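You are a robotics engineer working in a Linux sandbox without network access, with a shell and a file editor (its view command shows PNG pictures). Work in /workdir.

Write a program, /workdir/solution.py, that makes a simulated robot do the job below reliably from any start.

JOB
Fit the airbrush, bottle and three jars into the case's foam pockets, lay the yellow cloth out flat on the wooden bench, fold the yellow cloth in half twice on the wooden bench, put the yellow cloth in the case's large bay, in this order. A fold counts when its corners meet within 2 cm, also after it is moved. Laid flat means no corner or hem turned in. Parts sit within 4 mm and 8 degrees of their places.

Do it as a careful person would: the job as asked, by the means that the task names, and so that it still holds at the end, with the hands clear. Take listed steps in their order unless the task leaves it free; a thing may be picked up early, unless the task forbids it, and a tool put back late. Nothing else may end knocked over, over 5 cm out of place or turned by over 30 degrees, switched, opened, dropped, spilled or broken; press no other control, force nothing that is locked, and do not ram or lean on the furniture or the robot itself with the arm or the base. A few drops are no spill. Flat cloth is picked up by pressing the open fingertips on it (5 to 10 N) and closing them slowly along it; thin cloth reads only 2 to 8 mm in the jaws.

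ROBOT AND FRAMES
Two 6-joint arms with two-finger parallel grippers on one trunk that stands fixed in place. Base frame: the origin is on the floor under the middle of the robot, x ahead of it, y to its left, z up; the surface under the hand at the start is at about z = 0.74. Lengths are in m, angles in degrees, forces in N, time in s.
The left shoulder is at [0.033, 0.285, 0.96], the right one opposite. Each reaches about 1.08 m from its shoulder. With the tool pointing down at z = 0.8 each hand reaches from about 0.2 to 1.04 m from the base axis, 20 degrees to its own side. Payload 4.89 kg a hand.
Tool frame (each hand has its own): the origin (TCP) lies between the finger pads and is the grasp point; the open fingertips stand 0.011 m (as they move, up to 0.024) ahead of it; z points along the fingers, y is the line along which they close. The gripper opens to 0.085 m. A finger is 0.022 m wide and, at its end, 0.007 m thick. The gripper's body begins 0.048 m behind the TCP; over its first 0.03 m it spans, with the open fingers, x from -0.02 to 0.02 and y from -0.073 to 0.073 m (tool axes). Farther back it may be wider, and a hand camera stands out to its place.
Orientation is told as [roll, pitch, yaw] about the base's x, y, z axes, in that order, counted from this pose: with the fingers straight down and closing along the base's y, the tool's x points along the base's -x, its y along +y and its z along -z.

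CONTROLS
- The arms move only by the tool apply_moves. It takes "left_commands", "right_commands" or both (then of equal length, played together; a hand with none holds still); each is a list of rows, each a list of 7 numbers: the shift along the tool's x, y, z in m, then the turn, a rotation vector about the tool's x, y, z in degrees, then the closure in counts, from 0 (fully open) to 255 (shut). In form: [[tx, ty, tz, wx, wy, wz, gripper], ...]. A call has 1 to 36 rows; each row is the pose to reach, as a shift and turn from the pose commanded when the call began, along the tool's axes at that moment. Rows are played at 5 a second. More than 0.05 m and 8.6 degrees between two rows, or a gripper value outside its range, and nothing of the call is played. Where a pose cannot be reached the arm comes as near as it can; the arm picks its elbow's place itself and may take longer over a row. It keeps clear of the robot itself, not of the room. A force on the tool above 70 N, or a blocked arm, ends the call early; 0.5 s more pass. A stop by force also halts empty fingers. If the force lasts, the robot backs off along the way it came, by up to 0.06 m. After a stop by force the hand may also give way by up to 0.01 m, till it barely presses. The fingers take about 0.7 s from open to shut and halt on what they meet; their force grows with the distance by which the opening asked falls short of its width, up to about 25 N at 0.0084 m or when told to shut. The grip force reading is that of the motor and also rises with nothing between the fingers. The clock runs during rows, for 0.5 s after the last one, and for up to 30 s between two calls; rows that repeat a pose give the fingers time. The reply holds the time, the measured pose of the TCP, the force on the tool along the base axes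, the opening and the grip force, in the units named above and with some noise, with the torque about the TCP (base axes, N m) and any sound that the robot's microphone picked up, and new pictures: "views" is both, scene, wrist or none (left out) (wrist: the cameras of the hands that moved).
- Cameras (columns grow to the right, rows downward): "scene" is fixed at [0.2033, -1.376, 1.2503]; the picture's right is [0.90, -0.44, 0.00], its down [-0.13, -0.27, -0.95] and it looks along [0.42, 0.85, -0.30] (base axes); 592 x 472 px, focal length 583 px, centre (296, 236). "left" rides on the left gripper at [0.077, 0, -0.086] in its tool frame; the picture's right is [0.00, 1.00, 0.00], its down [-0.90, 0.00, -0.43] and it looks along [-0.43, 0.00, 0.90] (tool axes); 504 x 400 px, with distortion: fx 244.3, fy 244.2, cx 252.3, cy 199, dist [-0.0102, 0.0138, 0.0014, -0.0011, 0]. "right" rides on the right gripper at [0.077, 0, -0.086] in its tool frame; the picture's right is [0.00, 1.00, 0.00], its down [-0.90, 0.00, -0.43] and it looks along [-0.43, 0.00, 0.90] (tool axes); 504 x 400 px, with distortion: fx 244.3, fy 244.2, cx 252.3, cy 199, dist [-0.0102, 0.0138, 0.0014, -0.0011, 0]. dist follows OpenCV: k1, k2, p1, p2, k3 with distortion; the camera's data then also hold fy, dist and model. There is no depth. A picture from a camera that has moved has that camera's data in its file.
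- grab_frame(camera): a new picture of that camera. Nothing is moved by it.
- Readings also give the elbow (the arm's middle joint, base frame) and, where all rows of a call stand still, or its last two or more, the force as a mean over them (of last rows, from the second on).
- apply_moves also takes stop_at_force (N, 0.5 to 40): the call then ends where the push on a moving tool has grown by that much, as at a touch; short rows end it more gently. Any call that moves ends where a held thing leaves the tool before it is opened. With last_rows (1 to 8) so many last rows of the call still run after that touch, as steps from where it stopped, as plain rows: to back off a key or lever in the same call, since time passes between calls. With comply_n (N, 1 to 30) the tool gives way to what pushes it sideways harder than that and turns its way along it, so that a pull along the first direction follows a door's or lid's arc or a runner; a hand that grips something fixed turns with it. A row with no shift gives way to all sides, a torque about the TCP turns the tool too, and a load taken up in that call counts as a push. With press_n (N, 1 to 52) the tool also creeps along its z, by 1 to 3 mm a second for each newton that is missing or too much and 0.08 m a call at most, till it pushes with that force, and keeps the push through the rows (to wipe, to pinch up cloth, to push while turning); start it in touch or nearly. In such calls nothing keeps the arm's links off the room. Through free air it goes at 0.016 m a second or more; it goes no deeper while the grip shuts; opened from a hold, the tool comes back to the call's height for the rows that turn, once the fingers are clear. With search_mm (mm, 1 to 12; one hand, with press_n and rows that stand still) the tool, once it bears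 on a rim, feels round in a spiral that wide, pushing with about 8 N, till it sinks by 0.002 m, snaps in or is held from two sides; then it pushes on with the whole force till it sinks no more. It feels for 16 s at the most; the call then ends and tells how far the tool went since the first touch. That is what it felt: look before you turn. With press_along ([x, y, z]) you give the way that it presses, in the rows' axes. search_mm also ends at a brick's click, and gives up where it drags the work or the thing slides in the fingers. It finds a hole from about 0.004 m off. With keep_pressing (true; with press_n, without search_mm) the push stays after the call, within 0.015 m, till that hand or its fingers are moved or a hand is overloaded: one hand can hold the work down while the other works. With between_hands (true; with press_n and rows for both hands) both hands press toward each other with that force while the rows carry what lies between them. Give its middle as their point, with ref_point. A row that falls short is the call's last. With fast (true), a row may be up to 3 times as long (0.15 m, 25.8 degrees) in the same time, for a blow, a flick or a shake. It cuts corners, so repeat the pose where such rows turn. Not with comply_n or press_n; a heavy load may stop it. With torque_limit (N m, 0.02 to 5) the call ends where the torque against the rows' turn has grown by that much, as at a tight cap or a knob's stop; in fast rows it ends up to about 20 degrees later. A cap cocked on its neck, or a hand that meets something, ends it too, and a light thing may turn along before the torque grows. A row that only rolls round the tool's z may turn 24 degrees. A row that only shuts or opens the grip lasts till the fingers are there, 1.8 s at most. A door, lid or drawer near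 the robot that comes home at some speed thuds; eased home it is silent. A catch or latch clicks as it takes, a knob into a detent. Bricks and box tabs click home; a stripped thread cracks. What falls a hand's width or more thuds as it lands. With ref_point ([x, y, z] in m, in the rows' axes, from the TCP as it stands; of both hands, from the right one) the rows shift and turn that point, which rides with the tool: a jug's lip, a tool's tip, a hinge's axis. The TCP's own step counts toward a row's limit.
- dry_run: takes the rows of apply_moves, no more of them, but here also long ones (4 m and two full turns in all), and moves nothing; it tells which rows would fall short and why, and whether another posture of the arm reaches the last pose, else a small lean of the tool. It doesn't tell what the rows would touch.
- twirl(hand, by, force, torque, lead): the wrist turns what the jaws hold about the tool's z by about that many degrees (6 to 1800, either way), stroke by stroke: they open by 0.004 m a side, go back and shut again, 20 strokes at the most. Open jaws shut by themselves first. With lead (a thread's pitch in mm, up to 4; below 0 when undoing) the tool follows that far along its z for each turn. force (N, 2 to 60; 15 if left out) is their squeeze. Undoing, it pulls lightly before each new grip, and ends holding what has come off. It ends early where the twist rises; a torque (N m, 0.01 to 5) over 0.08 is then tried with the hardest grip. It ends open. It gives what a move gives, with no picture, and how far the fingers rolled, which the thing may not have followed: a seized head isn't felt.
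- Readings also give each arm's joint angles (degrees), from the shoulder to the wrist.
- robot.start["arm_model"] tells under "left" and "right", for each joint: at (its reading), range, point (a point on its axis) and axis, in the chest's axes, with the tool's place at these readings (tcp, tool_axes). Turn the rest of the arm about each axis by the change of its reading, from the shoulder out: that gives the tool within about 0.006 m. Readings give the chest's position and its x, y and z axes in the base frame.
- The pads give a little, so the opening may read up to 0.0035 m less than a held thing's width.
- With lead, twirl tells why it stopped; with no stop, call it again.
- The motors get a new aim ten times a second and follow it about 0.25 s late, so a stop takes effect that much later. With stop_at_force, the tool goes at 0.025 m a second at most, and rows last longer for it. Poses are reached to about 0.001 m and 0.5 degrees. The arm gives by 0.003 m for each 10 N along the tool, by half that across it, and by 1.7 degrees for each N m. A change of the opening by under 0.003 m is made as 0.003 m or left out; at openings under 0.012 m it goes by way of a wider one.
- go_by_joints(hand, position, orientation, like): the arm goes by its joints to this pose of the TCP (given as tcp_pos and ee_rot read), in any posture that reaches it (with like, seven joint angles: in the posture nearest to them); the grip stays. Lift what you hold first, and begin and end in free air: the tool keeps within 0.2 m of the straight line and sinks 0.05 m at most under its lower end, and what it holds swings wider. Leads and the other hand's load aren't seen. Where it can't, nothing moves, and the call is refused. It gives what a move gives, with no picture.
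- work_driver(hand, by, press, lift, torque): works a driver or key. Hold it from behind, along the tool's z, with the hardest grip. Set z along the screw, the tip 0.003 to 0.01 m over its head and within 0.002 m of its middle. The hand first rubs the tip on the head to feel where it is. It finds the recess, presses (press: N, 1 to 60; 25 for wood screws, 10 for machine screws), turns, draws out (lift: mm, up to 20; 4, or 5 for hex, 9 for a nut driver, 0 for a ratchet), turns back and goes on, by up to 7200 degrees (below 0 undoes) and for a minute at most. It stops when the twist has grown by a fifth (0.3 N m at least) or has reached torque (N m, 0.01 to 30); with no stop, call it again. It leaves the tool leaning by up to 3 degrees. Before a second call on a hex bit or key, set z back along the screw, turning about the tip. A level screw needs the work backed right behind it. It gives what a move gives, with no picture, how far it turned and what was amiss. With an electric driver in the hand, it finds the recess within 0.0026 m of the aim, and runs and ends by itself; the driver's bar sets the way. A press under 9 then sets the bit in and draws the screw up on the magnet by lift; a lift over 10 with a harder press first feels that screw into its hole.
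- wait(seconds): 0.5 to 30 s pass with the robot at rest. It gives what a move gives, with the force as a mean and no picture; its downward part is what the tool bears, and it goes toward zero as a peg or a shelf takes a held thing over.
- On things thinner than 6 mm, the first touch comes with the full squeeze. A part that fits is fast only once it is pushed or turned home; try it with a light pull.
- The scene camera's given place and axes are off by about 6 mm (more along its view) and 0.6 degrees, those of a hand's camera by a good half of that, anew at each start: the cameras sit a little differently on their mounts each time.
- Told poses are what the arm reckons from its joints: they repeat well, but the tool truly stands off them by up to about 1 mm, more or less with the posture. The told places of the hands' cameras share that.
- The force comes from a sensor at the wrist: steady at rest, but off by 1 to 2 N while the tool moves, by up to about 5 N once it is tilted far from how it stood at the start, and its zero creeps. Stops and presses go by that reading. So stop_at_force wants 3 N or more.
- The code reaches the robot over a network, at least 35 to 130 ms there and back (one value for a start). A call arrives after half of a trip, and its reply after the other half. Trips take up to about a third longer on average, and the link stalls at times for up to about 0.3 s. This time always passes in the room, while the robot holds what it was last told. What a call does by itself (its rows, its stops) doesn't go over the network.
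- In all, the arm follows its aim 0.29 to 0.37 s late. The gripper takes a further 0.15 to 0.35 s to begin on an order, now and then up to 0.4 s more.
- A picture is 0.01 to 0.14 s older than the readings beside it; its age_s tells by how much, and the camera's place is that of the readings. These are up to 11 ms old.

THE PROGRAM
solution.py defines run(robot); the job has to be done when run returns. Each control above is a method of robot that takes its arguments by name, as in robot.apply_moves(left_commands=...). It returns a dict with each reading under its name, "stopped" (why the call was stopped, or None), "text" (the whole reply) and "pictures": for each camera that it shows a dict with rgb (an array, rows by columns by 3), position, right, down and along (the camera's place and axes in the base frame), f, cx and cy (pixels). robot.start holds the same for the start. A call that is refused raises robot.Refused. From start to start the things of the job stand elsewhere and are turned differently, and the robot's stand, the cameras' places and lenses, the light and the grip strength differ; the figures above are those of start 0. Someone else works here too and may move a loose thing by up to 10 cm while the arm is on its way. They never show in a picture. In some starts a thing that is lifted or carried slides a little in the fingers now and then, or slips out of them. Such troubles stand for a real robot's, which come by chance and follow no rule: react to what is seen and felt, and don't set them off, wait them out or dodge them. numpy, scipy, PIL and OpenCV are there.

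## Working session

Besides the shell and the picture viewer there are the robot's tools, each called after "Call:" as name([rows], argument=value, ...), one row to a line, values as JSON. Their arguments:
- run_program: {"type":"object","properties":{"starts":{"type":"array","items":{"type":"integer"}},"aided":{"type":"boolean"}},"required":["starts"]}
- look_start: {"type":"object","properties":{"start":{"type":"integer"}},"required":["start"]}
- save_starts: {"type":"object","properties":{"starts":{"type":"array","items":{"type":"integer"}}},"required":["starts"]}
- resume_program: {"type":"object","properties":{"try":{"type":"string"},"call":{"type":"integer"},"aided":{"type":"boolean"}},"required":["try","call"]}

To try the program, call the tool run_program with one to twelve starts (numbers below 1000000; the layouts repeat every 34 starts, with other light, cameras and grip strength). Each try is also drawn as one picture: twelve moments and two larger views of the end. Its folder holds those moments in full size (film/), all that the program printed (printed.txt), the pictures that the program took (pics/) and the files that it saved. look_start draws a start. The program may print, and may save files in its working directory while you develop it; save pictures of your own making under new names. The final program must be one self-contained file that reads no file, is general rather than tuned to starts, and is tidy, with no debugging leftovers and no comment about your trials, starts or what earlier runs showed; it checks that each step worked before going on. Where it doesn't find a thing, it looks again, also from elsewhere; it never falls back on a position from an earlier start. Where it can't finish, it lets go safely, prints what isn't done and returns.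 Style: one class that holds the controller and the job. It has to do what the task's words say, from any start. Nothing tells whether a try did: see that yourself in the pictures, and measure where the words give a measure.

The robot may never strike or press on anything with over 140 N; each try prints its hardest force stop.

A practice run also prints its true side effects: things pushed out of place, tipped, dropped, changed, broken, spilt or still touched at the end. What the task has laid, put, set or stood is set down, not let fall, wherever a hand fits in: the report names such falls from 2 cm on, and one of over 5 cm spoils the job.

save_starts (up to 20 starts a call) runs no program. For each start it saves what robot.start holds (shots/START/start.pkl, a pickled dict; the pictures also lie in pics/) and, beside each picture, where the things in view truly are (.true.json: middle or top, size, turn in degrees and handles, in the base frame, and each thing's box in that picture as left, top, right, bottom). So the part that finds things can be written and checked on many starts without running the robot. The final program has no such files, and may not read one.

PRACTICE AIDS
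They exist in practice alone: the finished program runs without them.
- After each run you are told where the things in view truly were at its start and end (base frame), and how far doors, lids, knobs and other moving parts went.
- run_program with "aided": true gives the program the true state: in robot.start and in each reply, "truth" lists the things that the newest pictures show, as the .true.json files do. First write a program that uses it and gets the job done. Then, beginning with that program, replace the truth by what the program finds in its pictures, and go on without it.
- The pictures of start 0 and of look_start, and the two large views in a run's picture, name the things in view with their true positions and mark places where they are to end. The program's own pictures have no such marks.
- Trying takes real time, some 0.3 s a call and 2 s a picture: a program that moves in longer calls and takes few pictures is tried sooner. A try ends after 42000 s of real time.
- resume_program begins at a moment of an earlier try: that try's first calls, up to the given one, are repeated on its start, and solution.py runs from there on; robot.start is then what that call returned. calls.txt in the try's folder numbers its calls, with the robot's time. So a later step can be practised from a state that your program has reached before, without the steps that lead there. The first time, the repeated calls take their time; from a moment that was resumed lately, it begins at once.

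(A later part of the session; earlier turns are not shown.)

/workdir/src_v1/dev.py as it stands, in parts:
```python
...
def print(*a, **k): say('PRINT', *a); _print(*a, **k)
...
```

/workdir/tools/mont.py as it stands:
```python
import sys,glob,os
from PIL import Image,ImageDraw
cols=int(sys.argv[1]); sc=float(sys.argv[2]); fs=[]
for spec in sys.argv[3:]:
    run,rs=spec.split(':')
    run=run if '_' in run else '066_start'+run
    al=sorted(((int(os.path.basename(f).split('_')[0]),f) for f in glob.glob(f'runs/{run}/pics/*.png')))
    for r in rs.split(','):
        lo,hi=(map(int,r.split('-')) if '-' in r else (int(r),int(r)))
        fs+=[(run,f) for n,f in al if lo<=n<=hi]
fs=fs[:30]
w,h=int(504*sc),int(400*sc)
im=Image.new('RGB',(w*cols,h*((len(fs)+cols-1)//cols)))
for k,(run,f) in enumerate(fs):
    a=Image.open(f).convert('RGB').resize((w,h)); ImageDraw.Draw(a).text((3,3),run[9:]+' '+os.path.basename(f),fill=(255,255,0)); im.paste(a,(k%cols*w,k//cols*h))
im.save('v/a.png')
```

View /workdir/v/a.png

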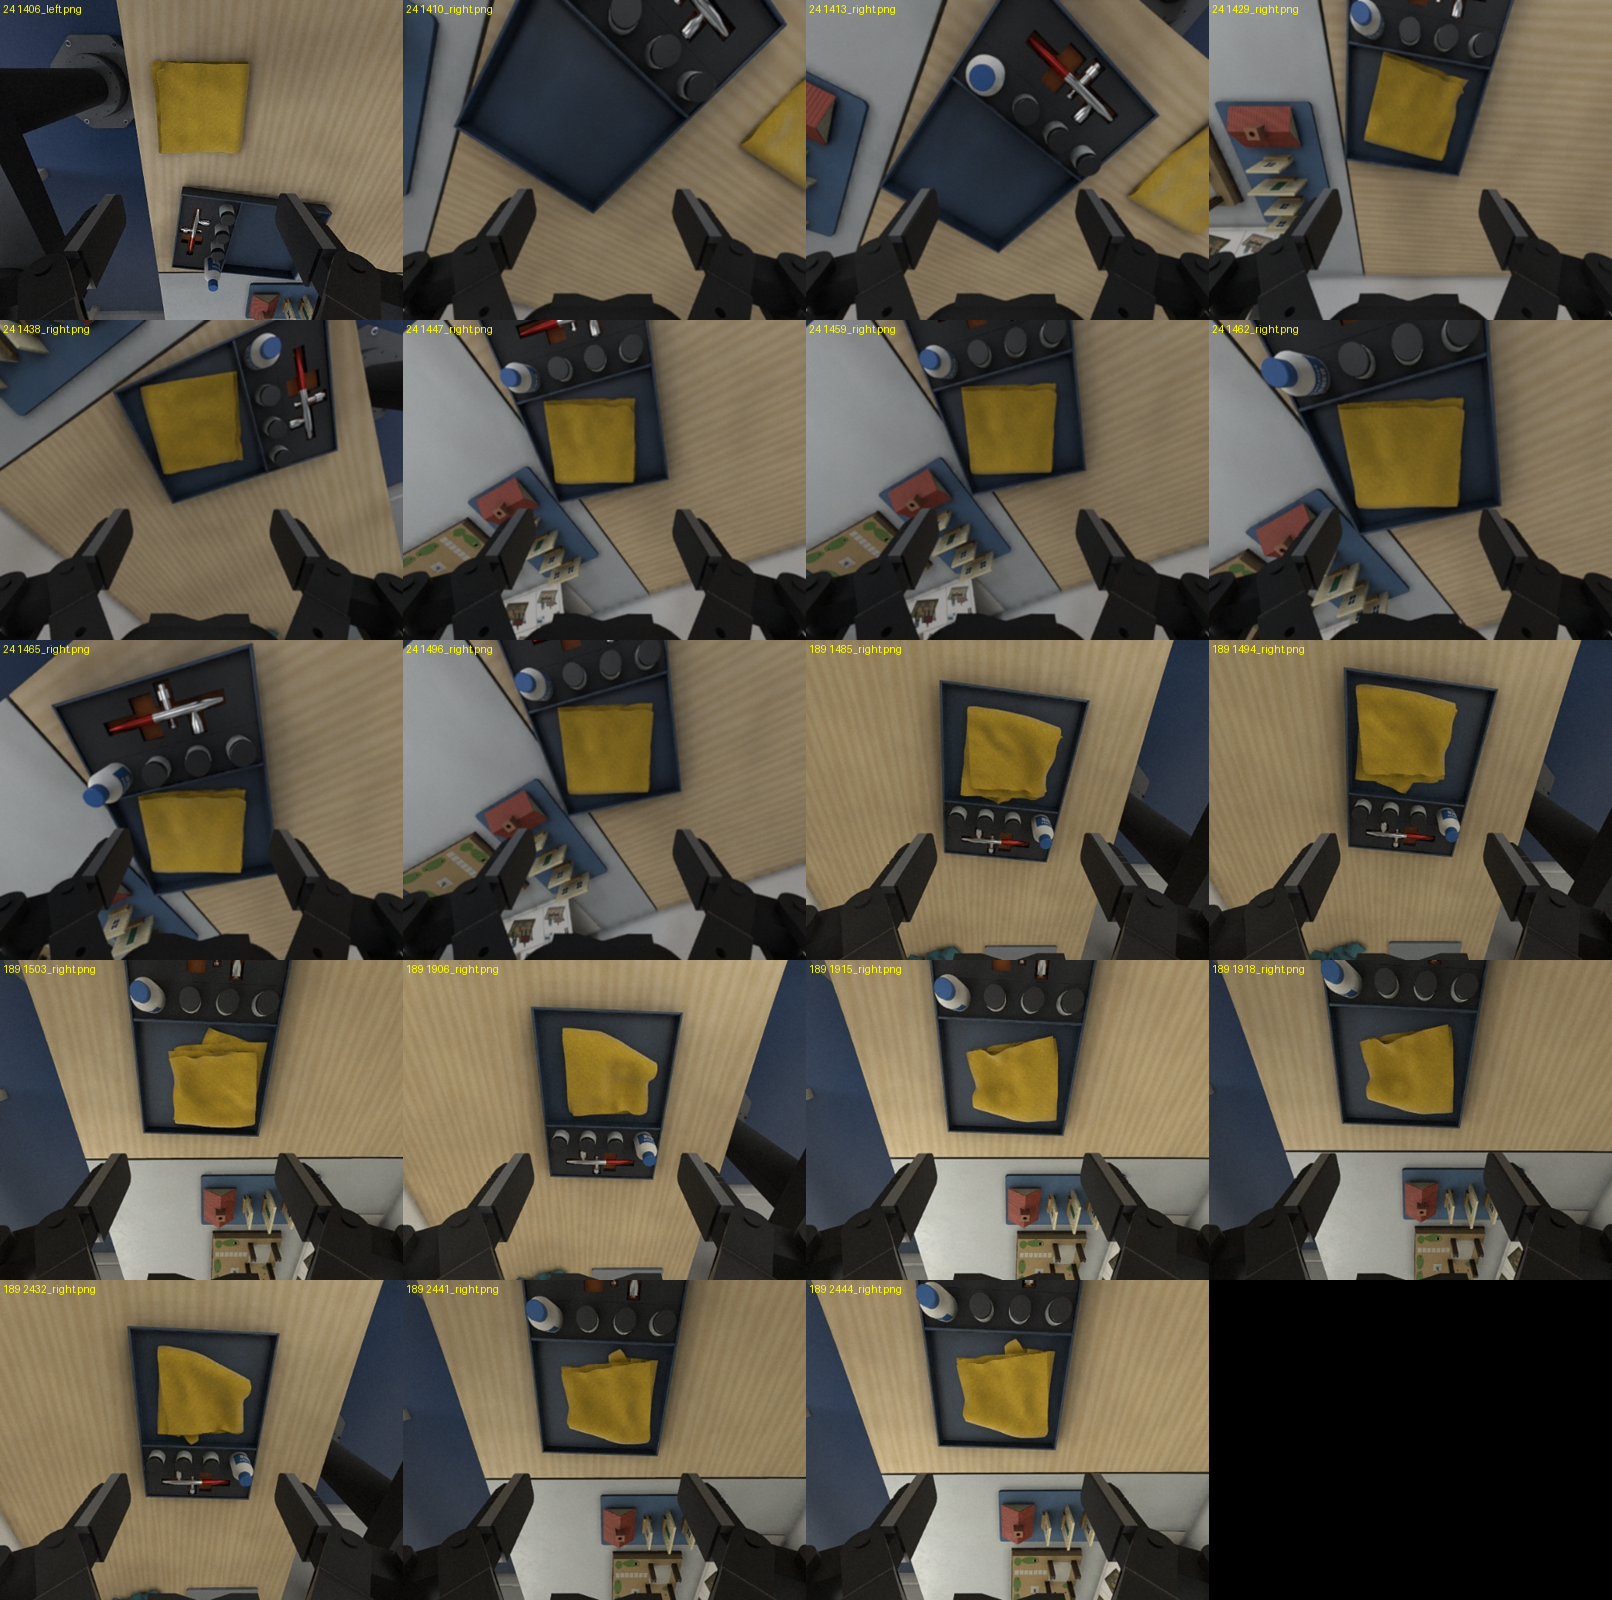

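```bash
cd /workdir; grep -n "_LAYERS\? = \|STOW_" src/00_head.py src_c065/00_head.py | cut -c1-170; grep -h -i "scoop" runs/06[45]_start*/printed.txt | cut -c1-150 | head -90; sed -n 150,159p src/09_shape.py
```

```text
src/00_head.py:58:TOP_LAYER = Record(inset=0.041, opening=0.049, thick=0.0003, lean=8, force=10, held=(HOLDS_CLOTH, 0.003))
src/00_head.py:59:TWO_LAYERS = Record(inset=0.041, opening=0.049, thick=0.002, lean=8, force=10, held=(0.002, 0.016))
src/00_head.py:60:FOUR_LAYERS = Record(inset=0.064, opening=0.074, thick=0.0033, lean=7, force=11, held=(0.0045, 0.016))
src/00_head.py:61:TURNING_LEAN, PAT_OPENING, STOW_OPENING, STOW_SKEW = 40, 0.066, 0.058, 4
src_c065/00_head.py:58:TOP_LAYER = Record(inset=0.041, opening=0.049, thick=0.0003, lean=8, force=10, held=(HOLDS_CLOTH, 0.0033))
src_c065/00_head.py:59:TWO_LAYERS = Record(inset=0.041, opening=0.049, thick=0.002, lean=8, force=10, held=(0.0039, 0.016))
src_c065/00_head.py:60:FOUR_LAYERS = Record(inset=0.064, opening=0.074, thick=0.0033, lean=7, force=11, held=(0.0057, 0.016))
src_c065/00_head.py:61:TURNING_LEAN, PAT_OPENING, STOW_OPENING = 40, 0.066, 0.058
def moved(stands, shift):
    return {hand: (p + shift, R) for hand, (p, R) in stands.items()}


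def on_edge(edge, R, out, lean, opening=0.0):
    """The pose of a hand that is leaned toward out, with the end of its other side's pad at edge."""
    axes = turn(np.cross(UP, out), lean) @ R
    return edge - axes @ [0, -np.sign(R[:, 1] @ out) * opening / 2, finger_reach(opening)], axes
```

```bash
cd /workdir; rm -f v/a.png; python3 tools/mont.py 4 0.8 189:1440-1465,1860-1885,2385-2412,2740-2790 31:2470-2505
```

```text
(no output)
```

View /workdir/v/a.png

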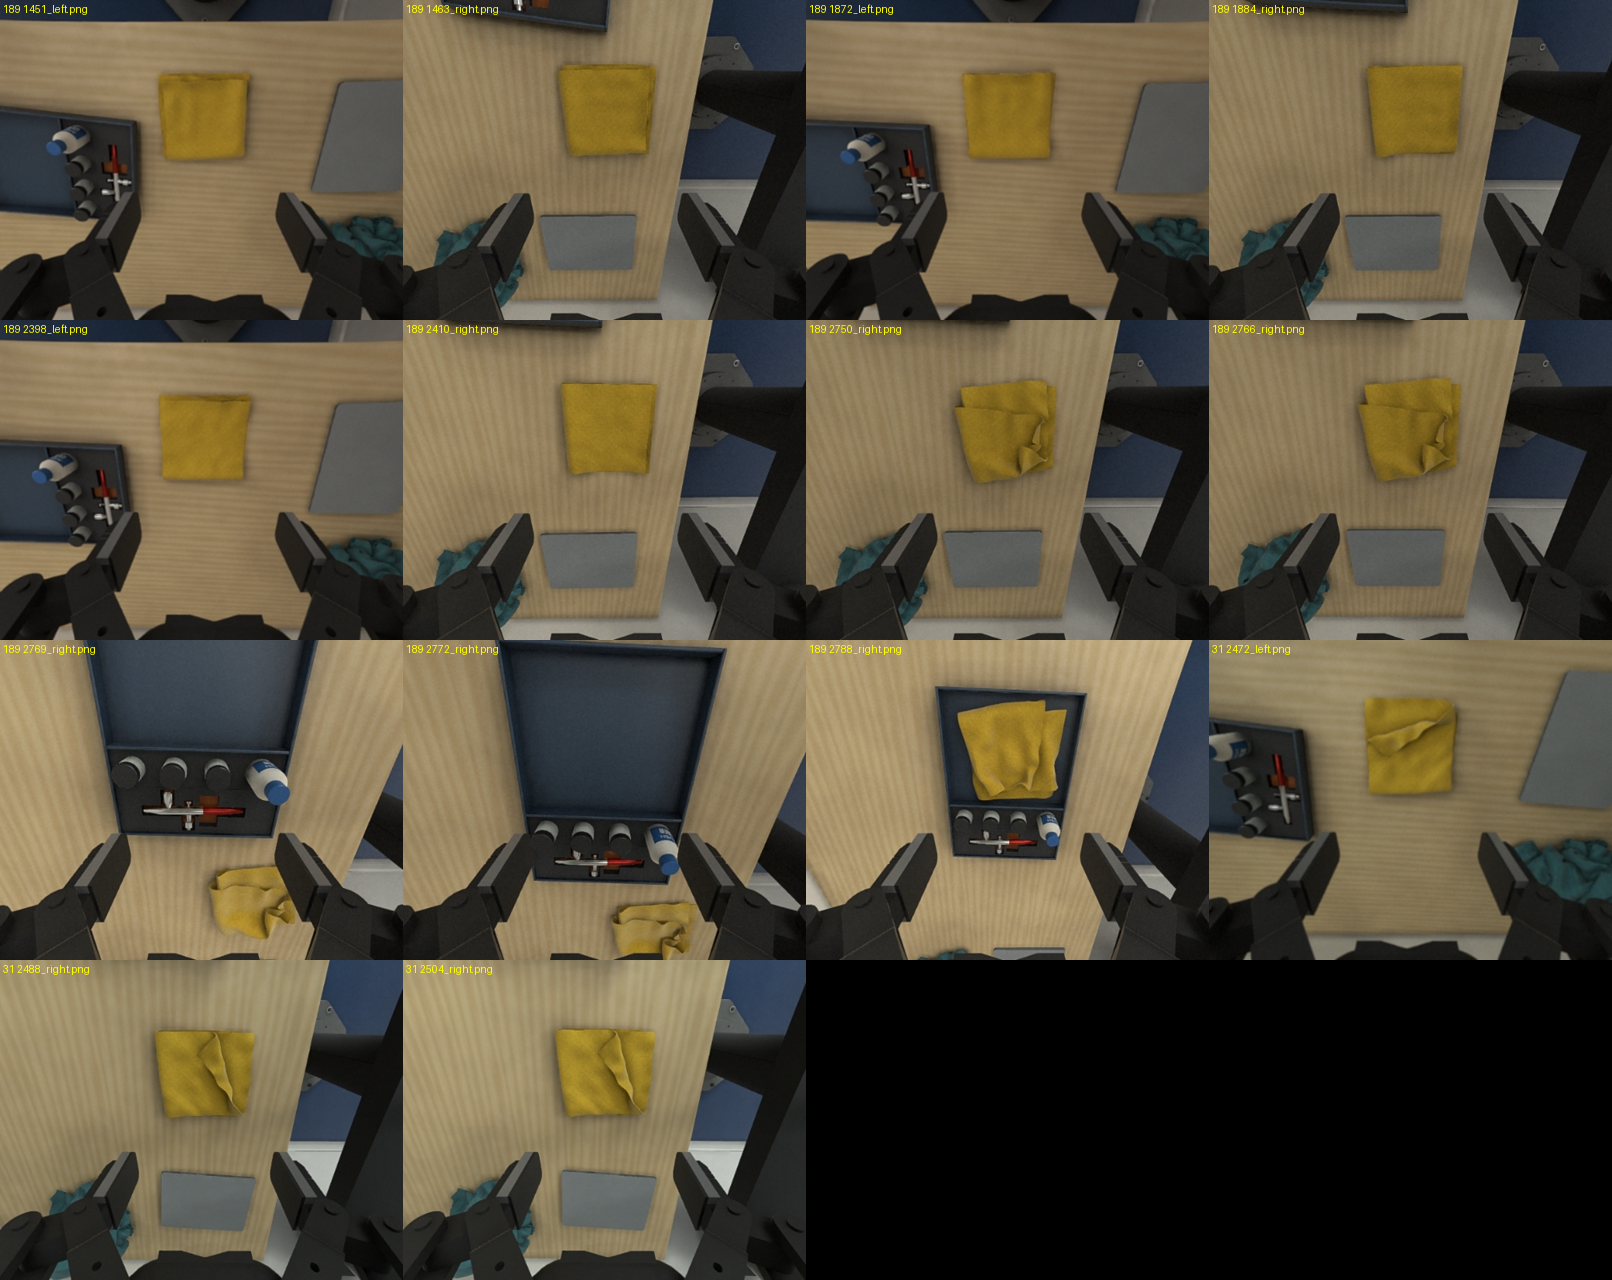

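```bash
cd /workdir; ls runs | tr '\n' ' '; cat tools/stows2.py | head -40; grep -n "scoop" src/dev.py exp/c8.py | head; grep -h -n -i "stow" runs/065_start155/printed.txt | head -5 | cut -c1-200
```

```text
003_start0 004_start12 004_start16 005_start10 005_start12 005_start14 005_start16 005_start18 005_start20 005_start39 005_start5 006_start1 006_start12 006_start14 006_start16 006_start18 006_start20 006_start5 006_start8 007_start12 007_start16 007_start39 007_start46 007_start5 007_start50 008_start114 008_start12 008_start148 008_start38 008_start46 008_start6 008_start80 009_start0 009_start1 009_start10 009_start11 009_start2 009_start3 009_start4 009_start5 009_start6 009_start7 009_start8 009_start9 010_start0 010_start1 010_start2 010_start3 010_start5 010_start7 011_start0 011_start1 011_start13 011_start17 011_start2 011_start8 013_start1 013_start10 013_start11 013_start12 013_start14 013_start15 013_start3 013_start4 013_start5 013_start6 013_start7 013_start9 014_start15 014_start16 014_start18 014_start19 014_start20 014_start21 014_start22 014_start23 014_start40 014_start42 014_start46 014_start47 015_start20 016_start20 017_start46 018_start46 019_start46 020_start46 021_start46 022_start46 023_start46 024_start46 025_start21 025_start35 025_start36 025_start39 025_start41 025_start42 025_start43 025_start44 025_start47 025_start48 025_start50 025_start56 026_start41 027_start41 028_start41 029_start41 030_start41 031_start41 032_start41 033_start41 034_start41 035_start41 036_start41 037_start41 038_start41 039_start41 040_start41 041_start41 042_start41 043_start42 044_start42 045_start69 045_start71 045_start74 045_start76 045_start77 045_start78 045_start80 045_start82 045_start84 045_start86 045_start89 045_start91 046_start86 047_start86 048_start86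 049_start86 050_start86 051_start86 052_start86 053_start86 054_start86 055_start86 056_start102 056_start104 056_start106 056_start107 056_start109 056_start110 056_start113 056_start115 056_start117 056_start119 056_start122 056_start123 057_start117 058_start119 059_start119 060_start117 061_start119 062_start117 063_start117 064_start117 065_start137 065_start139 065_start142 065_start145 065_start146 065_start148 065_start150 065_start152 065_start154 065_start155 065_start158 065_start159 066_start179 066_start189 066_start24 066_start25 066_start26 066_start27 066_start28 066_start29 066_start30 066_start31 066_start32 066_start33 import sys,re,glob
for run in sys.argv[1:]:
  for d in sorted(glob.glob(f'runs/{run}_start*')):
    L=open(d+'/dev.txt').read().split('\n')
    for i,l in enumerate(L):
        if l.startswith('STOW') and 'None' not in l:
            pre=[x for x in L[:i] if x.startswith('TRUE seen')][-1]; out=[d[-3:],l[5:].replace("'",''),'pre',re.search(r'spread (\d+)',pre)[1]]
            n=0
            for x in L[i+1:i+140]:
                w=x.split()
                if x.startswith('PINCH scoop'): out.append(w[2][0]+w[-1])
                if x.startswith('SHAPE'):
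                    n+=1; out.append('\n      #'+w[1]+' '+re.search(r'size.*lack \S+',x)[0])
                if x.startswith('TRUE seen'):
                    out.append('S'+x.split('spread ')[1].replace(' ',''))
                if x.startswith('APEX'): out.append(x.replace('array','').replace("'",''))
                if x.startswith('FEEL'): out.append(w[2])
                if x.startswith(('PINCH peel','PRINT','STOW','PINCH bite')) or n>3: break
            print(*out)
src/dev.py:104:    def scoop(s, stands, out, layers):
src/dev.py:105:        ok = super().scoop(stands, out, layers); w = ['w=%.1f' % mm(s.opening(h)) for h in stands]
src/dev.py:106:        for h in stands: s.look(h, 'scooped'); s.rel('scooped', h)
src/dev.py:107:        say('PINCH', 'scoop' if layers.held[1] > .01 else 'peel', ok, 'thick %.1f' % mm(layers.thick), [(h[0], mm(g[0][:2]).round().tolist()) for h, g in stands.items()], 'out %.0f' % heading(out), *w); return ok
```

```bash
cd /workdir; timeout 60 python3 tools/stows2.py 065 056 | tr -d '\n' | sed 's/      #/ #/g' | sed -E 's/([0-9]{3} \()/\n\1/g' | sed -E 's/size[^S#]*//g; s/APEX[^#]*//g' | cut -c1-170; grep -h "PINCH scoop" runs/065_start*/dev.txt | grep "thick 3.3" | awk '{print $3,$NF}' | tr '\n' ' '
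```

```text
137 True ([left], way 90 out 5) pre 11 Tw=7.2  #162 S17[[-6,-3,5],[-4,-4,6],[2,5,9],[8,1,15]] #163 S12[[-7,3,5],[2,-5,5],[3,4,6],[3,-1,8]] True  #164 S13[[-8,2,5],[2,-5,5
True w=7.2 True w=9.2 True w=8.3 True w=6.8 True w=8.4 True w=6.0 True w=9.2 True w=8.6 True w=7.2 True w=8.8 True w=8.5 True w=7.6 False w=5.1 
```

```bash
cd /workdir; timeout 60 python3 tools/stows2.py 065 | grep -v "^      #" | cut -c1-120 > /tmp/a.txt; timeout 60 python3 tools/stows2.py 065 | awk '/^[0-9]/{printf "\n%s", substr($0,1,70)} /^      #/{match($0,/S[0-9]+/); printf " %s", substr($0,RSTART,RLENGTH)}'; echo; grep -A3 -B12 "False.*thick 3.3" runs/065_start*/dev.txt | cut -c14-220 | tail -18;  grep -A14 "False.*thick 3.3" runs/065_start*/dev.txt | cut -c14-200 | tail -12
```

```text
137 True ([left], way 90 out 5) pre 11 Tw=7.2  S17 S12 S13
139 True ([left], way 91 out -15) pre 15 Tw=9.2  S29 S29
142 True ([right], way 91 out 175) pre 11 Tw=8.3  S14 S14
142 True ([right], way 89 out 175) pre 19 Tw=6.8
146 True ([right], way 90 out 166) pre 17 Tw=8.4  S18 S19 S17
148 True ([right], way -92 out -159) pre 24 Tw=6.0  S26 S26 S26
148 True ([right], way -89 out -159) pre 14 Tw=9.2  S22 S16 S15
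150 True ([right], way -89 out -161) pre 17 Tw=8.6  S16 S19 S19
152 True ([right], way 88 out 176) pre 17 Tw=7.2  S21 S19 S19
154 True ([right], way 89 out -172) pre 14 Tw=8.8  S22 S22 S18
158 True ([right], way 87 out 171) pre 16 Tw=8.5  S16 S13 S14
159 True ([right], way -90 out 178) pre 8 Tw=7.6  S26 S27
159 True ([right], way -89 out 178) pre 15 Fw=5.1  S27
t159/dev.txt-   [1014 1909/4958] r [0.5768, -0.3988, 0.9403] [0.3, 0.2, 89.7] w=0.0853 F=[1.0, -0.6, 0.3] move close_up lee 0.136 
t159/dev.txt-  look 168 right close_up stow call 1016
t159/dev.txt-CASE True [ 0.5792 -0.358   0.74  ] 178.11454369707405 [ 0.2 -1. ] 0.1
t159/dev.txt-STOW True (['right'], 'way -89 out 178')
t159/dev.txt-   [1017 1913/4961] l [0.4196, 0.4196, 1.0196] [0.0, 0.0, -45.0] w=0.0648 F=[0.3, -0.6, -0.7] | r [0.4747, -0.0742, 0.8895] [-2.4, -0.1, -178.6] w=0.0745 F=[1.4, -1.3, 0.7] move hurry lee 0.028 
t159/dev.txt-   [1018 1915/4963] r [0.4752, -0.0741, 0.782] [-2.2, 0.3, -179.2] w=0.0745 F=[1.6, -1.8, 1.6] move come lee 0.064 
t159/dev.txt-   [1019 1917/4966] r [0.4751, -0.0744, 0.7626] [-2.4, -0.2, -179.2] w=0.0745 F=[1.2, -1.3, 1.1] move through lee 0.051 
t159/dev.txt-   [1020 1919/4972] r [0.4753, -0.0743, 0.7553] [-2.3, -0.1, -179.0] w=0.0759 F=[-2.1, -2.2, 12.3] T=[0.06, 0.1, -0.12] play_pressing press lee 0.051 
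t159/dev.txt-   [1021 1922/4992] r [0.4754, -0.0398, 0.766] [-7.3, 0.1, -178.7] w=0.0076 F=[1.9, -4.6, 10.1] T=[0.23, 0.22, 0.06] play_pressing scoop lee 0.045 
t159/dev.txt-   [1022 1925/5002] r [0.474, -0.0393, 0.7815] [-7.3, 0.0, -178.7] w=0.0051 F=[1.1, -1.2, 0.0] move shift lee 0.056 
t159/dev.txt-  look 169 right scooped call 1024
t159/dev.txt-REL scooped right w 5.1 [[-37.0, -1.0, -5.0], [-31.0, 11.0, 7.0], [-27.0, 16.0, 22.0], [-25.0, 12.0, 3.0]] spread 33
t159/dev.txt:PINCH scoop False thick 3.3 [('r', [474.0, -36.0])] out -89 w=5.1
t159/dev.txt-   [1025 1927/5014] r [0.4752, -0.0365, 0.7724] [0.1, 0.1, -179.2] w=0.0051 F=[1.5, -1.8, 2.8] move through lee 0.064 
t159/dev.txt-   [1026 1929/5024] r [0.4754, -0.0363, 0.7699] [0.1, 0.1, -179.2] w=0.0051 F=[2.0, -1.4, 4.4] T=[0.24, 0.13, 0.02] play_pressing press lee 0.064 
t159/dev.txt-   [1027 1932/5036] r [0.4756, -0.0654, 0.7627] [-0.1, 0.0, -179.2] w=0.0583 F=[0.9, 0.0, 2.7] T=[0.17, 0.17, 0.03] play_pressing rub lee 0.057 
t159/dev.txt-   [1027 1932/5036] r [0.4756, -0.0654, 0.7627] [-0.1, 0.0, -179.2] w=0.0583 F=[0.9, 0.0, 2.7] T=[0.17, 0.17, 0.03] play_pressing rub lee 0.057 
t159/dev.txt-   [1028 1934/5040] r [0.4754, -0.0652, 0.8896] [0.0, 0.0, -179.2] w=0.0581 F=[1.7, -1.9, 0.4] move rise lee 0.067 
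t159/dev.txt-   [1029 1936/5041] l [0.4199, 0.4196, 1.0209] [0.1, 0.0, -45.0] w=0.0648 F=[0.3, -1.1, -1.1] | r [0.5205, -0.0148, 1.0398] [0.0, 0.1, -179.6] w=0.0853 F=[0.8, -1.7, 0.5] mov
t159/dev.txt-  look 170 right see_cloth see_cloth call 1031
t159/dev.txt-SHAPE 170 area 0.25 sure 1.00 size [169.2 159.1] ex 9.7 lack 9.9 blunt [2.5 4.8 2.2 1.7] tips [(70, 12), (86, 7), (88, 4), (89, 11)]
t159/dev.txt-FREE 99
t159/dev.txt-TRUE seen open 0.25 sides [15. 15. 27. 18.] diag [25. 18.] z [15.  2.  3.  8.] spread 27 [[-8, -5, 15], [-4, 1, 2], [2, 15, 3], [8, -11, 8]]
t159/dev.txt-NEAT 2 1.0 seen False true False
t159/dev.txt-NEAT 0 1 seen False true False
t159/dev.txt-   [1032 1940/5044] l [0.4203, 0.4202, 1.0199] [0.1, 0.0, -45.0] w=0.0648 F=[0.1, -1.6, -0.5] | r [0.4445, -0.0382, 0.8898] [-0.2, 0.2, 92.3] w=0.0491 F=[1.4, -1.3, 1.1] move
t159/dev.txt-   [1033 1942/5045] r [0.4448, -0.0376, 0.7869] [-0.2, -0.1, 92.8] w=0.0491 F=[1.0, -1.4, 1.3] move come lee 0.078 
t159/dev.txt-   [1034 1944/5049] r [0.4451, -0.0375, 0.7677] [-0.7, 0.2, 92.3] w=0.0491 F=[1.3, -1.2, 2.4] move through lee 0.059 
```

```bash
cd /workdir; cat > /tmp/tq.py <<'E'
import glob,re,numpy as np
for d in sorted(glob.glob('runs/065_start*')+glob.glob('runs/056_start*')):
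    try: L=open(d+'/dev.txt').read().split('\n')
    except: continue
    for i,l in enumerate(L):
        if l.startswith('PINCH scoop') and 'thick 3.3' in l:
            out=float(re.search(r'out (\S+)',l)[1]); o=np.array([np.cos(np.radians(out)),np.sin(np.radians(out)),0]); ax=np.cross(o,[0,0,1])
            s=d[-3:]+' '+l.split()[-1]
            for x in L[i-8:i]:
                if 'play_pressing' in x:
                    F=eval(re.search(r'F=(\[.*?\])',x)[1]); T=re.search(r'T=(\[.*?\])',x); T=np.array(eval(T[1])) if T else np.zeros(3)
                    s+=f"  | Fz {F[2]:.1f} Tout {T@ax:.2f} rot {re.findall(r'\[[^]]*\]',x)[2]}"
                if x.startswith('REL'): s+='  '+x.split('w ')[1][4:]
            print(s)
E
timeout 60 python3 /tmp/tq.py
```

```text
137 w=7.2  | Fz 10.7 Tout 0.06 rot [-2.3, -0.1, 0.3]  | Fz 6.9 Tout -0.06 rot [-6.8, 0.0, 0.4]  [[38.0, 13.0, 25.0], [37.0, 7.0, 12.0], [46.0, 7.0, 5.0], [38.0, 12.0, -1.0]] spread 26
139 w=9.2  | Fz 11.6 Tout 0.05 rot [-2.1, 0.0, 0.2]  | Fz 7.3 Tout 0.00 rot [-7.1, 0.0, 0.7]  [[-30.0, 2.0, 24.0], [-26.0, 2.0, 19.0], [-34.0, 2.0, 13.0], [-35.0, 12.0, 8.0]] spread 20
142 w=8.3  | Fz 11.6 Tout 0.20 rot [-2.3, -0.1, 0.7]  | Fz 9.2 Tout 0.31 rot [-7.1, -0.2, 0.7]  [[46.0, 3.0, 19.0], [45.0, 4.0, 25.0], [36.0, 11.0, 12.0], [40.0, 7.0, 15.0]] spread 17
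142 w=6.8  | Fz 10.7 Tout 0.16 rot [-2.2, 0.0, -0.9]  | Fz 8.0 Tout 0.18 rot [-6.8, -0.3, -0.8]  [[37.0, 15.0, 23.0], [18.0, 17.0, 27.0], [43.0, 10.0, 8.0], [40.0, 34.0, 33.0]] spread 35
146 w=8.4  | Fz 10.4 Tout -0.27 rot [-2.4, -0.1, 0.5]  | Fz 9.0 Tout -0.11 rot [-6.9, 0.1, 0.6]  [[34.0, 10.0, 13.0], [44.0, 11.0, 24.0], [45.0, 9.0, 18.0], [40.0, 9.0, 16.0]] spread 15
148 w=6.0  | Fz 11.3 Tout -0.14 rot [-2.3, 0.0, 178.2]  | Fz 8.7 Tout -0.23 rot [-7.0, 0.0, 178.4]  [[-32.0, 4.0, 16.0], [-27.0, 14.0, 11.0], [-44.0, -12.0, -28.0], [-16.0, 10.0, 38.0]] spread 75
148 w=9.2  | Fz 10.3 Tout -0.30 rot [-2.2, 0.0, -179.4]  | Fz 6.2 Tout -0.30 rot [-7.1, 0.4, -179.1]  [[-38.0, 9.0, 22.0], [-37.0, 9.0, 27.0], [-32.0, 15.0, 6.0], [-29.0, 16.0, 12.0]] spread 22
150 w=8.6  | Fz 10.8 Tout 0.26 rot [-1.9, 0.1, -178.9]  | Fz 9.3 Tout 0.17 rot [-7.4, 0.0, -179.0]  [[-26.0, 23.0, 21.0], [-33.0, 11.0, 6.0], [-39.0, 9.0, 9.0], [-25.0, 22.0, 16.0]] spread 23
152 w=7.2  | Fz 12.1 Tout -0.06 rot [-2.3, 0.0, -2.5]  | Fz 9.7 Tout 0.05 rot [-6.9, -0.2, -2.1]  [[31.0, 2.0, -22.0], [41.0, 11.0, 24.0], [42.0, 11.0, 14.0], [31.0, 17.0, 4.0]] spread 48
154 w=8.8  | Fz 11.4 Tout 0.05 rot [-2.2, -0.2, -0.3]  | Fz 8.5 Tout 0.01 rot [-7.0, -0.2, -0.6]  [[-40.0, 9.0, 23.0], [-33.0, 13.0, 18.0], [-30.0, 12.0, 10.0], [-40.0, 10.0, 31.0]] spread 23
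158 w=8.5  | Fz 11.3 Tout -0.23 rot [-2.4, -0.1, -2.9]  | Fz 7.2 Tout -0.05 rot [-6.4, 0.0, -2.6]  [[-36.0, 9.0, 18.0], [-35.0, 9.0, 26.0], [-40.0, 10.0, -9.0], [-34.0, 10.0, 16.0]] spread 35
159 w=7.6  | Fz 10.9 Tout -0.05 rot [-2.3, 0.2, 180.0]  | Fz 10.2 Tout -0.24 rot [-7.0, 0.1, -179.6]  [[-40.0, 9.0, 24.0], [-42.0, 8.0, 8.0], [-40.0, 8.0, 5.0], [-35.0, 10.0, 5.0]] spread 20
159 w=5.1  | Fz 12.3 Tout -0.06 rot [-2.3, -0.1, -179.0]  | Fz 10.1 Tout -0.23 rot [-7.3, 0.1, -178.7]  [[-37.0, -1.0, -5.0], [-31.0, 11.0, 7.0], [-27.0, 16.0, 22.0], [-25.0, 12.0, 3.0]] spread 33
```

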